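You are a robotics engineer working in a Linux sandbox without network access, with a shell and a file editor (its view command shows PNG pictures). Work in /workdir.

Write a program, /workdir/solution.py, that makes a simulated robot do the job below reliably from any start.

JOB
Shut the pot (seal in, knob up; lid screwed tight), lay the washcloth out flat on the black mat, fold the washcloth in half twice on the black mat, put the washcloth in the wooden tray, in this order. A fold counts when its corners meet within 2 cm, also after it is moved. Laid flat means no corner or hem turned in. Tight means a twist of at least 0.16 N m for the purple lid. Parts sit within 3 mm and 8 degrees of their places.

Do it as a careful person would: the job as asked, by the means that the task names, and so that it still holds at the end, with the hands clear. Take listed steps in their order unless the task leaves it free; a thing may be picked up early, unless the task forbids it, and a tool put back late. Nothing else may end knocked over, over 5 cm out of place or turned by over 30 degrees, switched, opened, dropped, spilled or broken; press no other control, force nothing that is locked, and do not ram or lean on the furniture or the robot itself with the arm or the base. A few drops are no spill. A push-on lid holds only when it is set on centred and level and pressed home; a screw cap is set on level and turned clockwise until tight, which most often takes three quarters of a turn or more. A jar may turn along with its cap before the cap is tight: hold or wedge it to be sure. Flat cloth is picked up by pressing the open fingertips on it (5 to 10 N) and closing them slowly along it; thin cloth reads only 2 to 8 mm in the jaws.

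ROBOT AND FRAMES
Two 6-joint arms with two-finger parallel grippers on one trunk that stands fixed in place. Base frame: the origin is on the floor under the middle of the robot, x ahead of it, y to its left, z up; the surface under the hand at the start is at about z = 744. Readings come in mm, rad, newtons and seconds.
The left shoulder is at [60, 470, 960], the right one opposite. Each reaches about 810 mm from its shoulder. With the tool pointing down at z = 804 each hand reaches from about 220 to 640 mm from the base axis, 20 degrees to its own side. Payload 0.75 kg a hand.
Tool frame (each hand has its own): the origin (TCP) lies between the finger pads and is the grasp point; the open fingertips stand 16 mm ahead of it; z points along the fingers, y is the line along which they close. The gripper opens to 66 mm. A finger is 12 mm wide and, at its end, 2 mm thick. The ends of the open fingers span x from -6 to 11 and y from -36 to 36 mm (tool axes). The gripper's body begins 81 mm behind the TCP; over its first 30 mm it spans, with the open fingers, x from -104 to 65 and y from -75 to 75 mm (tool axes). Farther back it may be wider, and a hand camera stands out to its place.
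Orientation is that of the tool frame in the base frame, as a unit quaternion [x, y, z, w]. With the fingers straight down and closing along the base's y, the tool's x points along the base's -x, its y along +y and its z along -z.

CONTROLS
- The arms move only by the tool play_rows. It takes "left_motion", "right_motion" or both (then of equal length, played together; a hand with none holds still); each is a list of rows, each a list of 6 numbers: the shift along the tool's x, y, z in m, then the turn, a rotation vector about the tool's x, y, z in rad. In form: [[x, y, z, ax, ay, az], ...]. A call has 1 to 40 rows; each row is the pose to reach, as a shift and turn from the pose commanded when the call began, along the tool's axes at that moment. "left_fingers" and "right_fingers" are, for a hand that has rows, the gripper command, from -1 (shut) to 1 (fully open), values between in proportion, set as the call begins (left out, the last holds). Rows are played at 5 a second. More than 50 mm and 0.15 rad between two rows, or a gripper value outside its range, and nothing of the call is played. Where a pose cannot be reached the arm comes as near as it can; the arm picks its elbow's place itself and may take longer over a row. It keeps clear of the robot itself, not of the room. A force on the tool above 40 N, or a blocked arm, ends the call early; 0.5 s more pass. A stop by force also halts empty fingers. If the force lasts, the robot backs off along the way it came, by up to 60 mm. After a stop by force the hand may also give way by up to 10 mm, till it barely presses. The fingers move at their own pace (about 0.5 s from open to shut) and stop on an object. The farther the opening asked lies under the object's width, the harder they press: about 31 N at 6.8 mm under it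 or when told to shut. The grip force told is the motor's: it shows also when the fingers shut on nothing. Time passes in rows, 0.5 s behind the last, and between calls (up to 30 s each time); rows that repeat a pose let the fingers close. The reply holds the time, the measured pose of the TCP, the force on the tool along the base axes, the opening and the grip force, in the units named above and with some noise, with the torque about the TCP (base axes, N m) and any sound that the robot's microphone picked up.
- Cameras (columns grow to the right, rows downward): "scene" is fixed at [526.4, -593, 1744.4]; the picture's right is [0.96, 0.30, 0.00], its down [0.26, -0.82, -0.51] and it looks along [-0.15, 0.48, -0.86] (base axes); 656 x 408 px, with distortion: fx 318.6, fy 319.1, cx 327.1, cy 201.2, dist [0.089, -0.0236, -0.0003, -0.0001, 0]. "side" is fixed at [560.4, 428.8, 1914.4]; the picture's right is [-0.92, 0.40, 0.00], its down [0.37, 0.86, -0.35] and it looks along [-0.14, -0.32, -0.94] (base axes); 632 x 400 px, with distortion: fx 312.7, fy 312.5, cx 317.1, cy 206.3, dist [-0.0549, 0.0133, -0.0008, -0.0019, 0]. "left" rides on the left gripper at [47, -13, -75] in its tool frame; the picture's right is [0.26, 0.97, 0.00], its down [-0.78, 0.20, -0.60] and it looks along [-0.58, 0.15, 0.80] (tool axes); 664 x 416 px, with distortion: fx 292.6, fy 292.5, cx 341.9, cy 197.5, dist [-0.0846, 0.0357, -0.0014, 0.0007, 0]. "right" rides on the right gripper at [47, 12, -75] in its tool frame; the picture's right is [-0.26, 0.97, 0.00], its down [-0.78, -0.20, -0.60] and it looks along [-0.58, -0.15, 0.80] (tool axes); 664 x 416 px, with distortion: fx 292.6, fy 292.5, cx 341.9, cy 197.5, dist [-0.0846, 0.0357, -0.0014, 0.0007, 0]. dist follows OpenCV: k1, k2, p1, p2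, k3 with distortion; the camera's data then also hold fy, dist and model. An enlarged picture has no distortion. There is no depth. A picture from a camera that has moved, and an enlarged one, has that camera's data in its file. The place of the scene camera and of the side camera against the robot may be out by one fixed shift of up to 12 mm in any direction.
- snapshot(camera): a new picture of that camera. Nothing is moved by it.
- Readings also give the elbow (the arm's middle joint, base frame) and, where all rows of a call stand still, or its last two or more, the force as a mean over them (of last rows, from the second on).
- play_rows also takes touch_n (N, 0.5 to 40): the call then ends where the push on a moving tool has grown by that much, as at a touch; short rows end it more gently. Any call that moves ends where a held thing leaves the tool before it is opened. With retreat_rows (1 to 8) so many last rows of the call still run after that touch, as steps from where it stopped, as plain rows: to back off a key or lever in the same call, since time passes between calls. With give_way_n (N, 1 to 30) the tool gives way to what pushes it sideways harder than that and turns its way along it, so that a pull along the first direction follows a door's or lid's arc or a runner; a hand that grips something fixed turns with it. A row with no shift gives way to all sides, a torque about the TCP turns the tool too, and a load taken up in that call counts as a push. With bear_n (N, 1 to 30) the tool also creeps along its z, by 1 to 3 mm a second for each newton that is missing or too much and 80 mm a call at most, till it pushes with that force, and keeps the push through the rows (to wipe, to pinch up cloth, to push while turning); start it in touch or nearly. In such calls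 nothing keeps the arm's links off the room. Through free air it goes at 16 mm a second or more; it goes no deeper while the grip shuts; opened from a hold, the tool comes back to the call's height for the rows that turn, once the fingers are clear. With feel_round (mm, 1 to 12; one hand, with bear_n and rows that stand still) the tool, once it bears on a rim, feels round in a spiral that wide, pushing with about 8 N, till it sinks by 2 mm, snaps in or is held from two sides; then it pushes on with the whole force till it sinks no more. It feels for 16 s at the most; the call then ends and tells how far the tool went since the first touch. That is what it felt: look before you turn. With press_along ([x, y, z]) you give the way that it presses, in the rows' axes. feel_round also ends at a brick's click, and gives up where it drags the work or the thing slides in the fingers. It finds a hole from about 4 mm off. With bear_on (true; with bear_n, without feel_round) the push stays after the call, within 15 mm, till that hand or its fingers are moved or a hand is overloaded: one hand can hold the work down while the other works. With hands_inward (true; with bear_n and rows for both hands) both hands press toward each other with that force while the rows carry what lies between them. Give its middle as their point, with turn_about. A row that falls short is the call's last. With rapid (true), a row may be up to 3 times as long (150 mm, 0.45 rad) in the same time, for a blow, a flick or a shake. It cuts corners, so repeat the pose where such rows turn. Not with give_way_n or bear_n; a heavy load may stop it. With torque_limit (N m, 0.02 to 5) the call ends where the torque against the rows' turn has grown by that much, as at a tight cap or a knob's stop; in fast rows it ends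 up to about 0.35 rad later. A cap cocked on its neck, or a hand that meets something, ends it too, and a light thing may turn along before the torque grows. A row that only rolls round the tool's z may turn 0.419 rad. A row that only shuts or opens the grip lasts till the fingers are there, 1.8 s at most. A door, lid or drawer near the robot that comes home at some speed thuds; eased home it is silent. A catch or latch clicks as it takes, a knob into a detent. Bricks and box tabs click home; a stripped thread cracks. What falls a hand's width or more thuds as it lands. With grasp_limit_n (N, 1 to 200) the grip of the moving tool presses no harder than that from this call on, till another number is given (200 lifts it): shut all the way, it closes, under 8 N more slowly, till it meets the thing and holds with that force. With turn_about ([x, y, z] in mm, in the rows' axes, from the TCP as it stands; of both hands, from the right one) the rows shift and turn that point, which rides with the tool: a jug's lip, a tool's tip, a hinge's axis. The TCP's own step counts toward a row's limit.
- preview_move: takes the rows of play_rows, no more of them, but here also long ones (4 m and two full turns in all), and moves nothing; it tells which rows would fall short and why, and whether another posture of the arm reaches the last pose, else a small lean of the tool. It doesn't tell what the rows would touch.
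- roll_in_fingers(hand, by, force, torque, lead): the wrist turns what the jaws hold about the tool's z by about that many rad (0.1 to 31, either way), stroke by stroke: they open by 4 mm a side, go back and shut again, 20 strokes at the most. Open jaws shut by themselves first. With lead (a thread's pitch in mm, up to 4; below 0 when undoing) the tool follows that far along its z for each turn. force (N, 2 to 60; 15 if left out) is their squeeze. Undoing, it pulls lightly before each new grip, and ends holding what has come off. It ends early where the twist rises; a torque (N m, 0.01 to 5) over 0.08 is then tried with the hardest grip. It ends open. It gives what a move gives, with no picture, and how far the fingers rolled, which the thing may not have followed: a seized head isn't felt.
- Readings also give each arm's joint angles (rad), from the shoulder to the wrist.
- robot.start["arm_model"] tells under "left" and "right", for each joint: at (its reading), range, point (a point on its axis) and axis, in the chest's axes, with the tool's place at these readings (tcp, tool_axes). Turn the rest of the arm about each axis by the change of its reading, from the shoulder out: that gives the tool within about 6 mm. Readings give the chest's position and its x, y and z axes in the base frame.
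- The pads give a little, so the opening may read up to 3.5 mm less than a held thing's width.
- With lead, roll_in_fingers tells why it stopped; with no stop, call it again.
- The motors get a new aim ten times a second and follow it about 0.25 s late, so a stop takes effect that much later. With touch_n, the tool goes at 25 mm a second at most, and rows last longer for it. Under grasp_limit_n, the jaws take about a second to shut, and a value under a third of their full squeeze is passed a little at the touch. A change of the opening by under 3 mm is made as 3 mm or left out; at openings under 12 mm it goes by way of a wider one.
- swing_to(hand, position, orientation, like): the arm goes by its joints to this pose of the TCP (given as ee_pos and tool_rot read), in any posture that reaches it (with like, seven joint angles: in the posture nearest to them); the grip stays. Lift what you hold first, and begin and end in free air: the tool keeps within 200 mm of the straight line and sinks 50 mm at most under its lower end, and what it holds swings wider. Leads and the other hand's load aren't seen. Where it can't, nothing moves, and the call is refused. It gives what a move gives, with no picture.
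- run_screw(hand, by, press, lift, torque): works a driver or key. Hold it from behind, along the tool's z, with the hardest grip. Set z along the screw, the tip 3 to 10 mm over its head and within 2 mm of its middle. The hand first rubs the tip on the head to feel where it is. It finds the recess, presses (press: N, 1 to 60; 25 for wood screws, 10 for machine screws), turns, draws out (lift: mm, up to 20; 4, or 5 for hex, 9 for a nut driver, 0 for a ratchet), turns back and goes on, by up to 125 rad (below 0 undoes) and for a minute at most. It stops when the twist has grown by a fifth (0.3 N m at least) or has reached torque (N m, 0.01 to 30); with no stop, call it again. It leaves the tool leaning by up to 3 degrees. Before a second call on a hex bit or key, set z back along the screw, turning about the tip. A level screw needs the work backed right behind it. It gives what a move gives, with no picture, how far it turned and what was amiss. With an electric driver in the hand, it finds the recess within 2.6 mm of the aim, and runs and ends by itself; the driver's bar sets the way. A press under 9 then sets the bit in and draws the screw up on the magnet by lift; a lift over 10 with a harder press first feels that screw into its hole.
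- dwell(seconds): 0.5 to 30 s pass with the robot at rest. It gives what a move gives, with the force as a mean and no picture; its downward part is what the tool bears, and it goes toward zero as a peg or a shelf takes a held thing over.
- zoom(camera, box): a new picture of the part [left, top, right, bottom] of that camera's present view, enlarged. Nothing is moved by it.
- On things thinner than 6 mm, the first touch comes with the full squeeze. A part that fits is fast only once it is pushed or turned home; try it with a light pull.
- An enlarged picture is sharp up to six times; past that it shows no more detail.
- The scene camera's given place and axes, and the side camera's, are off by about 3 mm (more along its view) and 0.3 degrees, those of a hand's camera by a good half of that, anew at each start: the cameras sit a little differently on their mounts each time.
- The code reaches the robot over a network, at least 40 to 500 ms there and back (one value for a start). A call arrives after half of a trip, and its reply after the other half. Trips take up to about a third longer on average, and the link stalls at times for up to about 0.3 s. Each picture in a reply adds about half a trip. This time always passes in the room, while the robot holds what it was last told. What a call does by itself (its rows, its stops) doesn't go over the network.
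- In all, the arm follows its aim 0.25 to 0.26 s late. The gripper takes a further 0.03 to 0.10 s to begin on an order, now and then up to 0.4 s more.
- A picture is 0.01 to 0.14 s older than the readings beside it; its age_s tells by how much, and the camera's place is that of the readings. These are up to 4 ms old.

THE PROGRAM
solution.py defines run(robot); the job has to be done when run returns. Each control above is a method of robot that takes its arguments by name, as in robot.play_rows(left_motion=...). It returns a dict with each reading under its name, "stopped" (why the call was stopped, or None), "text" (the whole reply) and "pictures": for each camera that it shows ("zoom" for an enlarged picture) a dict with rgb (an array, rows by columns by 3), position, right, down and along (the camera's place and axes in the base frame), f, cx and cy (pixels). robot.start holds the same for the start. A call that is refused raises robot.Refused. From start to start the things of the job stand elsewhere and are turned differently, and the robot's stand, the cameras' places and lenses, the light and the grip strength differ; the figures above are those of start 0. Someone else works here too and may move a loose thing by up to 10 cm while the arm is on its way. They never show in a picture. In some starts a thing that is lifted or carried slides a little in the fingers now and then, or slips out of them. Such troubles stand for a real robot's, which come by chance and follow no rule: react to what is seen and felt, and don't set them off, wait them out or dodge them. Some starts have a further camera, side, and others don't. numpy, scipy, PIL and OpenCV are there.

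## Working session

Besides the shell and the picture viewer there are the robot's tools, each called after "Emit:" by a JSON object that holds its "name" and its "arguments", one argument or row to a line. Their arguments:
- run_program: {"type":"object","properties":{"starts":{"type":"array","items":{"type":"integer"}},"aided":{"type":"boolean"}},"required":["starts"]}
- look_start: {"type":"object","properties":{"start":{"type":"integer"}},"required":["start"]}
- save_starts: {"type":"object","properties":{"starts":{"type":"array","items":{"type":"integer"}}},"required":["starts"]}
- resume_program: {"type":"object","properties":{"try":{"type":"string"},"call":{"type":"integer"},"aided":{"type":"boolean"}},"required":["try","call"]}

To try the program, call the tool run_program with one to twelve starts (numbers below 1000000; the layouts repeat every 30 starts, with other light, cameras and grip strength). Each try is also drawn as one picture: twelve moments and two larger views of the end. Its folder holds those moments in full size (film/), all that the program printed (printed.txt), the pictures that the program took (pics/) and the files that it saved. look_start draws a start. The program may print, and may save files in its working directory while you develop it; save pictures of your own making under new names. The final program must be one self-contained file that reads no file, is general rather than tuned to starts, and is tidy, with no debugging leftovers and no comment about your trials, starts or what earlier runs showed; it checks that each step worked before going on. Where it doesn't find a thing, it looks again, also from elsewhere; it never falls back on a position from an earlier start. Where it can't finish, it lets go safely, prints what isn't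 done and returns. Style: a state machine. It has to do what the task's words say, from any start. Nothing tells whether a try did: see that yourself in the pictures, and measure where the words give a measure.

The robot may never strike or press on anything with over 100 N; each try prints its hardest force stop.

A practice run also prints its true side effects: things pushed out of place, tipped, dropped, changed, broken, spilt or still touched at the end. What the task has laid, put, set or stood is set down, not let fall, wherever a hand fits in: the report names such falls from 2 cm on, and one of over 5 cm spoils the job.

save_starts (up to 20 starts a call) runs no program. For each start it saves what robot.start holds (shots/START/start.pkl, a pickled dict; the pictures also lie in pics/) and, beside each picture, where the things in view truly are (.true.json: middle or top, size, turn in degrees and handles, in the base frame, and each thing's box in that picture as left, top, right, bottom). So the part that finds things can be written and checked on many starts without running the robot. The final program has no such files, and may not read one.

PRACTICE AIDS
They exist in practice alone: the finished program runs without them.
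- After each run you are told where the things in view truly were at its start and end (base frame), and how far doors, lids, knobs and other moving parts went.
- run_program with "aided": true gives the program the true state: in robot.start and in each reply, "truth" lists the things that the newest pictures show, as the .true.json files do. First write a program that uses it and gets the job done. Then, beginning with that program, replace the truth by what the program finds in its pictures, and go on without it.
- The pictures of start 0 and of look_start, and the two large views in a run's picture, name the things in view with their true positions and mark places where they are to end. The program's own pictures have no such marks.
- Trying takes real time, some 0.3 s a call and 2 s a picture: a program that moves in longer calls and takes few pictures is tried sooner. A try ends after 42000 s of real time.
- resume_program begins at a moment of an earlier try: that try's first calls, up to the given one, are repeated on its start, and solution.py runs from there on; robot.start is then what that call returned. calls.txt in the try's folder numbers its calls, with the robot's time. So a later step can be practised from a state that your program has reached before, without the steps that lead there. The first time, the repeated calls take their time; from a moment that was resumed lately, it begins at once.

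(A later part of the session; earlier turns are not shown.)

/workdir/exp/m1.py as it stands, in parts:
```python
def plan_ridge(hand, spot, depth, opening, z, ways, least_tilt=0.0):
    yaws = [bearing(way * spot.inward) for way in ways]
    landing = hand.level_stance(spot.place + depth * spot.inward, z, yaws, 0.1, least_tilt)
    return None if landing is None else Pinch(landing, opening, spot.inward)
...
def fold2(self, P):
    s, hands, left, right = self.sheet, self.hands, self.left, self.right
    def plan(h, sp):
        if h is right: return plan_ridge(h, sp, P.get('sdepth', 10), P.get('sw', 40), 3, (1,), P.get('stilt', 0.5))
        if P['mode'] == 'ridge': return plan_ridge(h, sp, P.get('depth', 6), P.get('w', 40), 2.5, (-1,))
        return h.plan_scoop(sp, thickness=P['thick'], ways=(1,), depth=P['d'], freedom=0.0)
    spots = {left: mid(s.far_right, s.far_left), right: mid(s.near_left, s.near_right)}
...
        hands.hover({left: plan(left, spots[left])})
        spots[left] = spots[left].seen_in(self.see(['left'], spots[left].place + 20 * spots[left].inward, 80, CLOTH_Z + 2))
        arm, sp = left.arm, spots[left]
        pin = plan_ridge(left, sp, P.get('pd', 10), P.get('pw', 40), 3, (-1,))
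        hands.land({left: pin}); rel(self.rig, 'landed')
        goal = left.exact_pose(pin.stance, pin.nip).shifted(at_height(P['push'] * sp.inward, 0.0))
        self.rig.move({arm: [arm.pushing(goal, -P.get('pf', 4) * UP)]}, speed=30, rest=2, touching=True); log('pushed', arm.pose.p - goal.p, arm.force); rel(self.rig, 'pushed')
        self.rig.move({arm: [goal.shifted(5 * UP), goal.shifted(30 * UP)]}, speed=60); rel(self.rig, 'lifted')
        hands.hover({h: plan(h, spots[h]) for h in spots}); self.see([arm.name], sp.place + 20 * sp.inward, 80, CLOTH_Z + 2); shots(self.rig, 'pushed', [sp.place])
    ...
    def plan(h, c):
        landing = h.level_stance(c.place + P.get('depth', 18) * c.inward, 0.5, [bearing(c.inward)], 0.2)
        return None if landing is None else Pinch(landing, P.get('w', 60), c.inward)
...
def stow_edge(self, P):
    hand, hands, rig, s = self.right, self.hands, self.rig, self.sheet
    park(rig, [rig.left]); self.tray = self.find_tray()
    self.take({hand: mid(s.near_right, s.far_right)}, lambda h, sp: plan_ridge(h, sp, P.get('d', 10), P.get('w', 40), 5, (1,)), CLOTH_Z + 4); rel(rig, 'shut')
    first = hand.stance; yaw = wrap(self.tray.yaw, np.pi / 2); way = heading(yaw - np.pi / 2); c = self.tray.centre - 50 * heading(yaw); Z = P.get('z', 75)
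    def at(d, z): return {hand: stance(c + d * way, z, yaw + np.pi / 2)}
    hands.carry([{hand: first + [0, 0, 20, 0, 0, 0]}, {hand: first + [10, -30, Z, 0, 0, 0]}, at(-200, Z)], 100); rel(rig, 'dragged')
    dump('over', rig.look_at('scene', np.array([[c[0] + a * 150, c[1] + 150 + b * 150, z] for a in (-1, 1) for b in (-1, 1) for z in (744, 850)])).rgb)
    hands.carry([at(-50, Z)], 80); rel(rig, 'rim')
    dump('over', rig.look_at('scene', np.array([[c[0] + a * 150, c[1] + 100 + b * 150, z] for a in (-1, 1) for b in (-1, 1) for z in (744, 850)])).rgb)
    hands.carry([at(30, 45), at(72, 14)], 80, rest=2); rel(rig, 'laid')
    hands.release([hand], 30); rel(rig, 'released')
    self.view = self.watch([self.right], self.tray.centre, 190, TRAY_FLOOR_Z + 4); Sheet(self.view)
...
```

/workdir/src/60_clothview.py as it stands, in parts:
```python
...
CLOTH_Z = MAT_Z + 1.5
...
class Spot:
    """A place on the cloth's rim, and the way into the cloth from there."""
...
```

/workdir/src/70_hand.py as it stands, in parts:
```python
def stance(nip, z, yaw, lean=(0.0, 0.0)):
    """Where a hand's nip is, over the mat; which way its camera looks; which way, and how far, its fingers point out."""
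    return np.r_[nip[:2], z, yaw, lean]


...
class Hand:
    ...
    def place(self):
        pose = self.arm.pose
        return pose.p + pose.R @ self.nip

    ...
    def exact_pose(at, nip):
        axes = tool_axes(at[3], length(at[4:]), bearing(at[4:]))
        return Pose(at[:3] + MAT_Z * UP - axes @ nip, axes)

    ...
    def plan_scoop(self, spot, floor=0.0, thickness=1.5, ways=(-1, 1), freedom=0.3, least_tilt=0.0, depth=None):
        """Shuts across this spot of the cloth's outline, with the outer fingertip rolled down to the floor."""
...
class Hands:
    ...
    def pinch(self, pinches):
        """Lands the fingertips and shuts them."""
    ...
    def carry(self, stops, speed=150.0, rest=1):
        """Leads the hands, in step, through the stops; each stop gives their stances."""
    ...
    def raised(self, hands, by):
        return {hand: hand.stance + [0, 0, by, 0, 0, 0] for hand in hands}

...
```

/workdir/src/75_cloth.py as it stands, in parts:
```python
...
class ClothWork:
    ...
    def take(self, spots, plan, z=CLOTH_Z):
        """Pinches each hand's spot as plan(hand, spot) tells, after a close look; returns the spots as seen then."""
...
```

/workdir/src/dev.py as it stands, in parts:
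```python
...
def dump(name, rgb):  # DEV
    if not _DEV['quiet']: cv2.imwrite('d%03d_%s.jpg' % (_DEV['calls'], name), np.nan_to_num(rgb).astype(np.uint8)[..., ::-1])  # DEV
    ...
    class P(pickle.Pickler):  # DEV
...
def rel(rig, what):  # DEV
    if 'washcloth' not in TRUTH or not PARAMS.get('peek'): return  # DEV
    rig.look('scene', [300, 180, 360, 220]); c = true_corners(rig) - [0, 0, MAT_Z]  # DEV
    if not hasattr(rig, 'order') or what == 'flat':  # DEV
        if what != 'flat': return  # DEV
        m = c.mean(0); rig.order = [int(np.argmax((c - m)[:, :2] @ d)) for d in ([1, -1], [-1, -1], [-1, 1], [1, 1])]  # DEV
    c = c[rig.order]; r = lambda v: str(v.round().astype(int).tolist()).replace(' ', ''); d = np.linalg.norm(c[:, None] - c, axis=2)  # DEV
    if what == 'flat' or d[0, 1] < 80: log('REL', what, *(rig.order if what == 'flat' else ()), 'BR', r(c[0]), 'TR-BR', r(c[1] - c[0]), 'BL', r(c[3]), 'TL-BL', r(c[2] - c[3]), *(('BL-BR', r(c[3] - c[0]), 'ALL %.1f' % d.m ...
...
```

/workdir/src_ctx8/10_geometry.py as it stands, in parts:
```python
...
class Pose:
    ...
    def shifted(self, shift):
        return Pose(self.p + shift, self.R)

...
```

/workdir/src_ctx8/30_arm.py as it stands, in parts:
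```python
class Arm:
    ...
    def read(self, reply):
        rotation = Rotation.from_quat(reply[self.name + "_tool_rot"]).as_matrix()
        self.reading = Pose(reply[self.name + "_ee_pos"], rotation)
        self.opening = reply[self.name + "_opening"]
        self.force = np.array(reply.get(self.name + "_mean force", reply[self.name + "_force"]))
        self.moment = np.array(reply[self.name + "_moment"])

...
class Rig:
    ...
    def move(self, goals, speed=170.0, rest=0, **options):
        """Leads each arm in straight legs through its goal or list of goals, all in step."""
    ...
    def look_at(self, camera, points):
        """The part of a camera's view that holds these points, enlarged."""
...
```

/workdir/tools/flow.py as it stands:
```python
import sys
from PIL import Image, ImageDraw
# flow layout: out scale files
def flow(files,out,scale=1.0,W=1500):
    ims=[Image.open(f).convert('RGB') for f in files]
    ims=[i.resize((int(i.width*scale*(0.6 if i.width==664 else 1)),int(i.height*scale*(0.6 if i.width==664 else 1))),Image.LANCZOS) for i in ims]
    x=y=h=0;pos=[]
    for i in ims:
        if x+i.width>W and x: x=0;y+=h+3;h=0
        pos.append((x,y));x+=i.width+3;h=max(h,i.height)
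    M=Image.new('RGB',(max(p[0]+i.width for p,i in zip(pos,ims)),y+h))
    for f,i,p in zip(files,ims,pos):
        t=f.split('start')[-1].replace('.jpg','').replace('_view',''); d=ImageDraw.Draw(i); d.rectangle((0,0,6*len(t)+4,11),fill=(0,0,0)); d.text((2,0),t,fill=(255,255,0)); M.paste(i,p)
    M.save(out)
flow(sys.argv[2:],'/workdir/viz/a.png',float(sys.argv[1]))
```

```bash
cd /workdir; X="close look\|carried\|resumed\|landed" ./lg 078 079; rm -f viz/a.png; python3 tools/flow.py 0.55 $(ls runs/07[89]_start12/d*{hang,over,_a}.jpg | sort) $(ls runs/078*/d*view.jpg | tail -1) $(ls runs/079*/d*view.jpg | tail -1)
```

```text
== runs/078_start12/
[156 264s] VAR 0 {'f2': {'mode': 'ridge', 'push': 26, 'depth': 4, 'way': 1.57, 'endy': 75}, 'so': {}}
[158 268s] cloth [[479, -103, 9], [478, -99, 7], [480, 191, 1], [482, 188, 1]] open 0.52 top 11.0 pairs 5 all 294
[162 274s] pushed [5.8 6.5 0.2] [ 8.6 -7.   2.6]
[163 274s] REL pushed BR [480,-94,7] TR-BR [-2,-4,1] BL [481,185,4] TL-BL [-1,6,-3]
[165 276s] REL lifted BR [480,-93,6] TR-BR [-2,-5,2] BL [480,185,3] TL-BL [0,6,-2]
[167 280s] cloth [[480, -93, 6], [478, -98, 8], [480, 191, 1], [480, 185, 3]] open 0.53 top 19.0 pairs 6 all 289
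[171 291s]   shut left 1.9 moved [ 0.4  0.9 -0. ] roll -11.21 [ 1.7 -2.  10.3]
[171 291s]   shut right 4.6 moved [-1.2 -0.1 -0.8] roll 27.33 [-0.2  0.2 11.6]
[173 291s] cloth [[478, -83, 8], [479, -84, 7], [480, 181, 1], [473, 175, 3]] open 0.45 top 27.0 pairs 9 all 265
[175 297s] cloth [[472, -142, 50], [486, -140, 50], [485, -110, 40], [458, -102, 44]] open 0.11 top 185.0 pairs 28 all 48
[178 301s] REL held BR [469,-61,7] TR-BR [12,7,3] BL [463,-44,1] TL-BL [23,-11,0] BL-BR [-6,17,-6] ALL 25.5 xy 25.5
[180 304s] REL opened BR [469,-61,7] TR-BR [12,7,3] BL [463,-45,1] TL-BL [23,-10,0] BL-BR [-6,16,-6] ALL 25.1 xy 25.1
[182 307s] REL brushed BR [477,-48,10] TR-BR [7,3,1] BL [463,-44,2] TL-BL [23,-10,1] BL-BR [-14,4,-8] ALL 25.1 xy 25.1
[186 311s] cloth [[477, -48, 10], [484, -45, 11], [486, -54, 3], [463, -44, 2]] open 0.27 top 25.0 pairs 17 all 25
[186 311s] sheet [409.4  18.9] sides [144.  142.2 155.9 153.5] fill 1.010 gaps [6.  0.8 3.5 3.1] shown 1.0 turn 0.0 scores [0.0, 0.2, -0.1, -0.2]
[190 311s] STATE stow 1
[195 319s] tray [ 581.6 -375.5] 6.0 1.38
[200 334s]   shut right 2.6 moved [-1.4  3.   1.4] roll -7.94 [-0.4 -0.7  9.1]
[201 334s] cloth [[462, -32, 39], [480, -43, 19], [481, -47, 19], [463, -38, 1]] open 0.24 top 39.0 pairs 29 all 38
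[202 334s] REL shut BR [462,-32,39] TR-BR [18,-11,-20] BL [463,-38,1] TL-BL [18,-9,18] BL-BR [1,-6,-38] ALL 38.5 xy 24.2
[205 343s] REL over BR [478,-281,238] TR-BR [19,-17,-22] BL [511,-251,-3] TL-BL [-12,-50,218]
[207 348s] REL laid BR [631,-418,42] TR-BR [21,-16,-19] BL [531,-246,-3] TL-BL [122,-192,26]
[210 351s] REL released BR [643,-422,32] TR-BR [4,-21,-17] BL [531,-246,-3] TL-BL [119,-203,13]
[214 355s] REL pressed BR [640,-422,26] TR-BR [4,-23,-13] BL [531,-246,-3] TL-BL [116,-205,12]
[217 358s] REL lifted BR [638,-420,31] TR-BR [3,-27,-16] BL [531,-246,-3] TL-BL [113,-206,13]
[221 363s] REL pressed BR [629,-420,18] TR-BR [5,-30,-8] BL [531,-246,-3] TL-BL [106,-208,9]
[224 366s] REL lifted BR [623,-426,27] TR-BR [-2,-30,-13] BL [531,-246,-3] TL-BL [96,-211,11]
[228 370s] cloth [[623, -426, 27], [621, -456, 14], [627, -457, 8], [531, -246, -3]] open 0.28 top 42.0 pairs 204 all 232
[228 370s] sheet [ 577.2 -299.3] sides [199.6 155.8 282.4 232.6] fill 0.602 gaps [235.7  12.6 255.2   5.1] shown 1.0 turn -27.19 scores [0.0, 0.0, 0.0, 0.0]
[228 370s] real seconds 272.62
== runs/079_start12/
[191 313s] VAR 1 {'se': {}}
[195 318s] tray [ 581.6 -375.5] 6.0 1.39
[197 324s] cloth [[487, 90, 1], [493, 95, 1], [493, 97, 4], [480, 95, 6]] open 0.26 top 16.0 pairs 10 all 14
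[200 334s]   shut right 1.7 moved [3.7 4.4 0.4] roll 8.78 [-3.1 -6.1 12.6]
[201 334s] cloth [[487, 90, 1], [493, 95, 1], [493, 98, 5], [483, 91, 7]] open 0.26 top 17.0 pairs 7 all 12
[202 334s] REL shut BR [487,90,1] TR-BR [6,5,0] BL [483,91,7] TL-BL [10,7,-2] BL-BR [-4,1,6] ALL 12.4 xy 12.2
[203 337s]    stopped: stopped in row 4 (right hand): the held thing left the tool; the commanded pose is now the measured one
[203 337s] Traceback (most recent call last):
  File "solution.py", line 244, in dev_run
    if 'experiment' in globals(): return experiment(job)  # DEV
                                         ~~~~~~~~~~^^^^^
  File "solution.py", line 2263, in experiment
    if 'se' in PARAMS: stow_edge(self, PARAMS['se'])
                       ~~~~~~~~~^^^^^^^^^^^^^^^^^^^^
  File "solution.py", line 2250, in stow_edge
    hands.carry([{hand: first + [0, 0, 20, 0, 0, 0]}, {hand: first + [10, -30, Z, 0, 0, 0]}, at(-200, Z)], 100); rel(rig, 'dragged')
    ~~~~~~~~~~~^^^^^^^^^^^^^^^^^^^^^^^^^^^^^^^^^^^^^^^^^^^^^^^^^^^^^^^^^^^^^^^^^^^^^^^^^^^^^^^^^^^^^^^^^^^^^^^^
  File "solution.py", line 1591, in carry
    raise Trouble("the cloth slipped or the hand was stopped")
<run_path>.Trouble: the cloth slipped or the hand was stopped
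[203 337s] real seconds 191.39ls: cannot access 'runs/07[89]_start12/d*over.jpg': No such file or directory
```

View /workdir/viz/a.png

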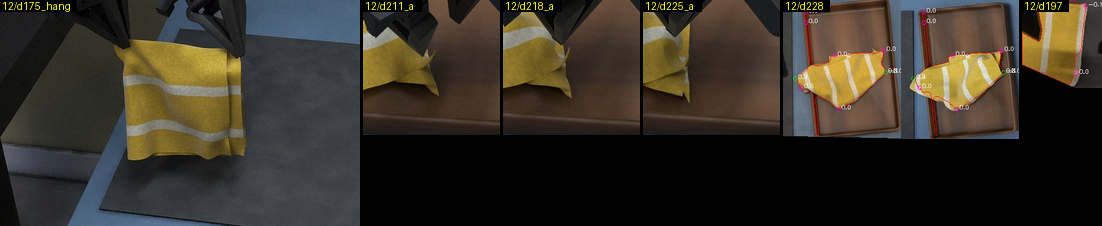

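```bash
cd /workdir
python3 - <<'E'
p='exp/m1.py'; s=open(p).read()
s=s.replace('''    if P.get('push'):
''','''    if P.get('drag'):
        sp = self.take({right: spots[right]}, plan, CLOTH_Z + 2)[right]; rel(self.rig, 'spine'); hem = spots[left]; before = right.stance[:2].copy()
        box = np.array([[s.middle[0] + a * 90, s.middle[1] + b * 160, 750] for a in (-1, 1) for b in (-1, 1)])
        dump('ridge', self.rig.look_at('left', box).rgb)
        hands.carry([hands.raised([right], 4), {right: right.stance + np.r_[-P['drag'] * sp.inward, P.get('lift', 5), 0, 0, 0]}], 40, rest=2); rel(self.rig, 'dragged')
        dump('ridge', self.rig.look_at('left', box).rgb); dump('ridge', self.rig.look_at('scene', box).rgb)
        hem = Spot(hem.place + right.place[:2] - before, hem.inward); pin = plan(left, hem)
        self.rig.move({left.arm: left.exact_pose(pin.stance, pin.nip).shifted([20, 0, 70])}, rest=1)
        hands.pinch({left: pin})
    elif P.get('push'):
''')
s=s.replace("h.plan_scoop(sp, thickness=6, ways=(-1,), depth=P.get('d', 30))","plan_ridge(h, sp, P.get('d', 10), P.get('w', 40), 5, (1,))")
s=s.replace("stance(c + d * way, z, yaw)}\n    hands.carry([{hand: first + [0, 0, 20","stance(c + d * way, z, yaw + np.pi / 2)}\n    hands.carry([{hand: first + [0, 0, 20")
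open(p,'w').write(s)
E
cat > queue.txt <<'E'
['080', dict(f2=dict(mode='ridge', drag=25, depth=10, w=56), se=dict(z=45)), dict(se=dict(z=45))]
E
./mk 'queue=1,peek=1,checkpoints=1' exp/m1.py
```

```text
(no output)
```

Emit:
{"name": "resume_program", "arguments": {
  "try": "068_start12",
  "call": 156,
  "aided": true
}}

```text
start 12: the program ran to its end; ended at 350 s after 60 calls; force stops 0; side effects: none; picture: runs/080_start12/film.png
truly, at the start (base frame, mm): body butter pot middle [391.0, 278.0, 766.0], turned 90.0 degrees; white seal middle [386.0, 436.0, 746.0], turned -82.0 degrees; purple lid middle [470.0, 508.0, 750.0], turned -61.0 degrees; washcloth middle [575.0, 326.0, 755.0], its own corners [[622.0, 331.0, 745.0], [620.0, 248.0, 741.0], [535.0, 310.0, 741.0], [547.0, 486.0, 742.0]], 36% lying open; black mat top [540.0, 0.0, 744.0], turned -90.0 degrees; cloth tray top [584.0, -380.0, 746.0], turned -85.0 degrees
truly, at the end (base frame, mm): body butter pot middle [391.0, 278.0, 766.0], turned 90.0 degrees; white seal middle [386.0, 436.0, 746.0], turned -82.0 degrees; purple lid middle [470.0, 508.0, 750.0], turned -61.0 degrees; washcloth middle [539.0, -391.0, 751.0], its own corners [[614.0, -338.0, 747.0], [610.0, -322.0, 747.0], [579.0, -286.0, 747.0], [615.0, -362.0, 751.0]], 30% lying open; black mat top [540.0, 0.0, 744.0], turned -90.0 degrees; cloth tray top [584.0, -380.0, 746.0], turned -85.0 degrees; wooden tray middle [584.0, -380.0, 754.0], turned -85.0 degrees
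```

```bash
cd /workdir; X="close look\|carried\|resumed\|landed" ./lg 080; rm -f viz/a.png; python3 tools/flow.py 0.55 $(ls runs/080_start12/d*{ridge,peek,hang,over}.jpg | sort) $(ls runs/080*/d*view.jpg | tail -1)
```

```text
== runs/080_start12/
[156 264s] VAR 0 {'f2': {'mode': 'ridge', 'drag': 25, 'depth': 10, 'w': 56}, 'se': {'z': 45}}
[158 268s] cloth [[479, -103, 9], [478, -99, 7], [480, 191, 1], [482, 188, 1]] open 0.52 top 11.0 pairs 5 all 294
[161 274s]   shut right 2.4 moved [-2.8  0.7 -0.4] roll 27.47 [-1.1 -3.  11.7]
[162 274s] cloth [[465, -94, 6], [469, -98, 9], [474, 192, 1], [471, 180, 3]] open 0.48 top 27.0 pairs 13 all 290
[163 274s] REL spine BR [465,-94,6] TR-BR [4,-4,3] BL [471,180,3] TL-BL [3,12,-2]
[166 278s] REL dragged BR [459,-82,7] TR-BR [5,-6,2] BL [463,167,3] TL-BL [5,14,-2]
[172 292s]   shut left 4.3 moved [-1.1 -2.7  0.6] roll -2.95 [ 2.8 -3.9 11.1]
[173 292s] cloth [[470, -55, 6], [469, -70, 8], [468, 180, 1], [472, 131, 1]] open 0.45 top 44.0 pairs 49 all 250
[175 297s] cloth [[492, 159, 69], [497, 162, 56], [473, 187, 21], [486, 178, 73]] open 0.1 top 209.0 pairs 49 all 59
[178 301s] REL held BR [507,56,1] TR-BR [-2,18,0] BL [502,67,6] TL-BL [-16,48,-5] BL-BR [-5,11,5] ALL 62.6 xy 62.6
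[180 304s] REL opened BR [507,56,1] TR-BR [-2,18,0] BL [502,67,6] TL-BL [-16,48,-5] BL-BR [-5,11,5] ALL 62.6 xy 62.6
[182 307s] REL brushed BR [507,56,1] TR-BR [-2,17,0] BL [504,62,6] TL-BL [-20,51,-5] BL-BR [-3,6,5] ALL 61.5 xy 61.5
[186 310s] cloth [[507, 56, 1], [505, 73, 1], [484, 113, 1], [504, 62, 6]] open 0.3 top 18.0 pairs 45 all 61
[186 310s] sheet [408.4  31.1] sides [110.9 145.9 146.8 185.6] fill 1.150 gaps [0.9 4.2 5.2 4.9] shown 1.0 turn -6.91 scores [0.0, 0.5, -0.0, -0.1]
[190 310s] STATE stow 1
[195 319s] tray [ 581.6 -375.5] 6.0 1.39
[200 330s]   shut right 2.2 moved [ 1.4 -3.7 -1. ] roll -0.62 [-1.7 -2.4 11.2]
[201 330s] cloth [[505, 50, 1], [504, 67, 1], [485, 107, 2], [502, 40, 3]] open 0.28 top 31.0 pairs 44 all 69
[202 330s] REL shut BR [505,50,1] TR-BR [-1,17,0] BL [502,40,3] TL-BL [-17,67,-1] BL-BR [-3,-10,2] ALL 69.1 xy 69.1
[204 334s] REL dragged BR [546,-61,1] TR-BR [-10,15,0] BL [548,-71,1] TL-BL [-50,53,1] BL-BR [2,-10,0] ALL 72.9 xy 72.9
[207 338s] REL rim BR [585,-218,-3] TR-BR [-5,20,4] BL [585,-232,16] TL-BL [-36,68,-15] BL-BR [0,-14,19] ALL 78.4 xy 76.9
[210 342s] REL laid BR [605,-330,3] TR-BR [-4,15,0] BL [606,-354,7] TL-BL [-36,76,-4] BL-BR [1,-24,4] ALL 84.2 xy 84.1
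[213 345s] REL released BR [605,-330,3] TR-BR [-4,16,0] BL [606,-354,7] TL-BL [-36,76,-4] BL-BR [1,-24,4] ALL 84.2 xy 84.1
[216 350s] cloth [[605, -330, 3], [601, -314, 3], [570, -278, 3], [606, -354, 7]] open 0.3 top 31.0 pairs 48 all 84
[216 350s] sheet [ 531.8 -363.7] sides [263.7 180.3 130.9 236.6] fill 0.684 gaps [  1.  433.7   1.2   3.1] shown 1.0 turn 5.86 scores [0.0, 0.0, -0.0, 0.0]
[216 350s] real seconds 250.96
```

View /workdir/viz/a.png

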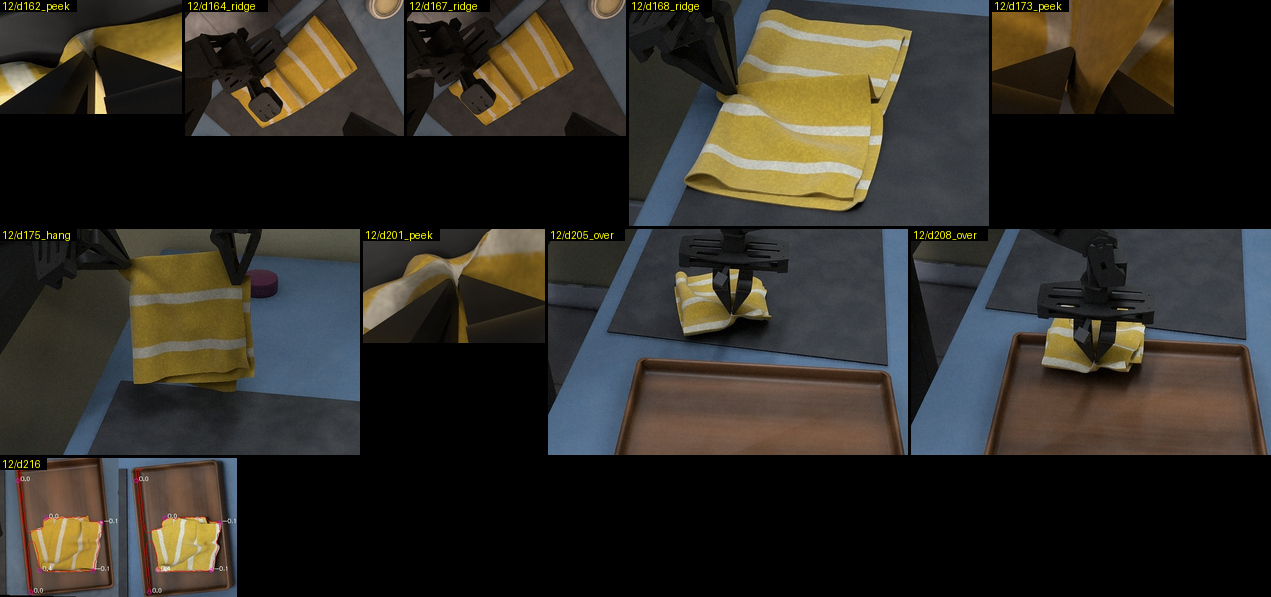

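```bash
cd /workdir && ls && wc -l src/* exp/m1.py
```

```text
__pycache__
build
exp
lg
mk
old
pics
queue.txt
runs
shots
show
solution.py
src
src_ctx8
start0
tools
viz
   111 src/10_geometry.py
   201 src/20_picture.py
   323 src/30_arm.py
    79 src/40_survey.py
    89 src/50_rounds.py
   220 src/55_pot.py
   222 src/60_clothview.py
    33 src/62_tray.py
   220 src/70_hand.py
   357 src/75_cloth.py
   162 src/90_main.py
   137 src/dev.py
   118 exp/m1.py
  2272 total
```

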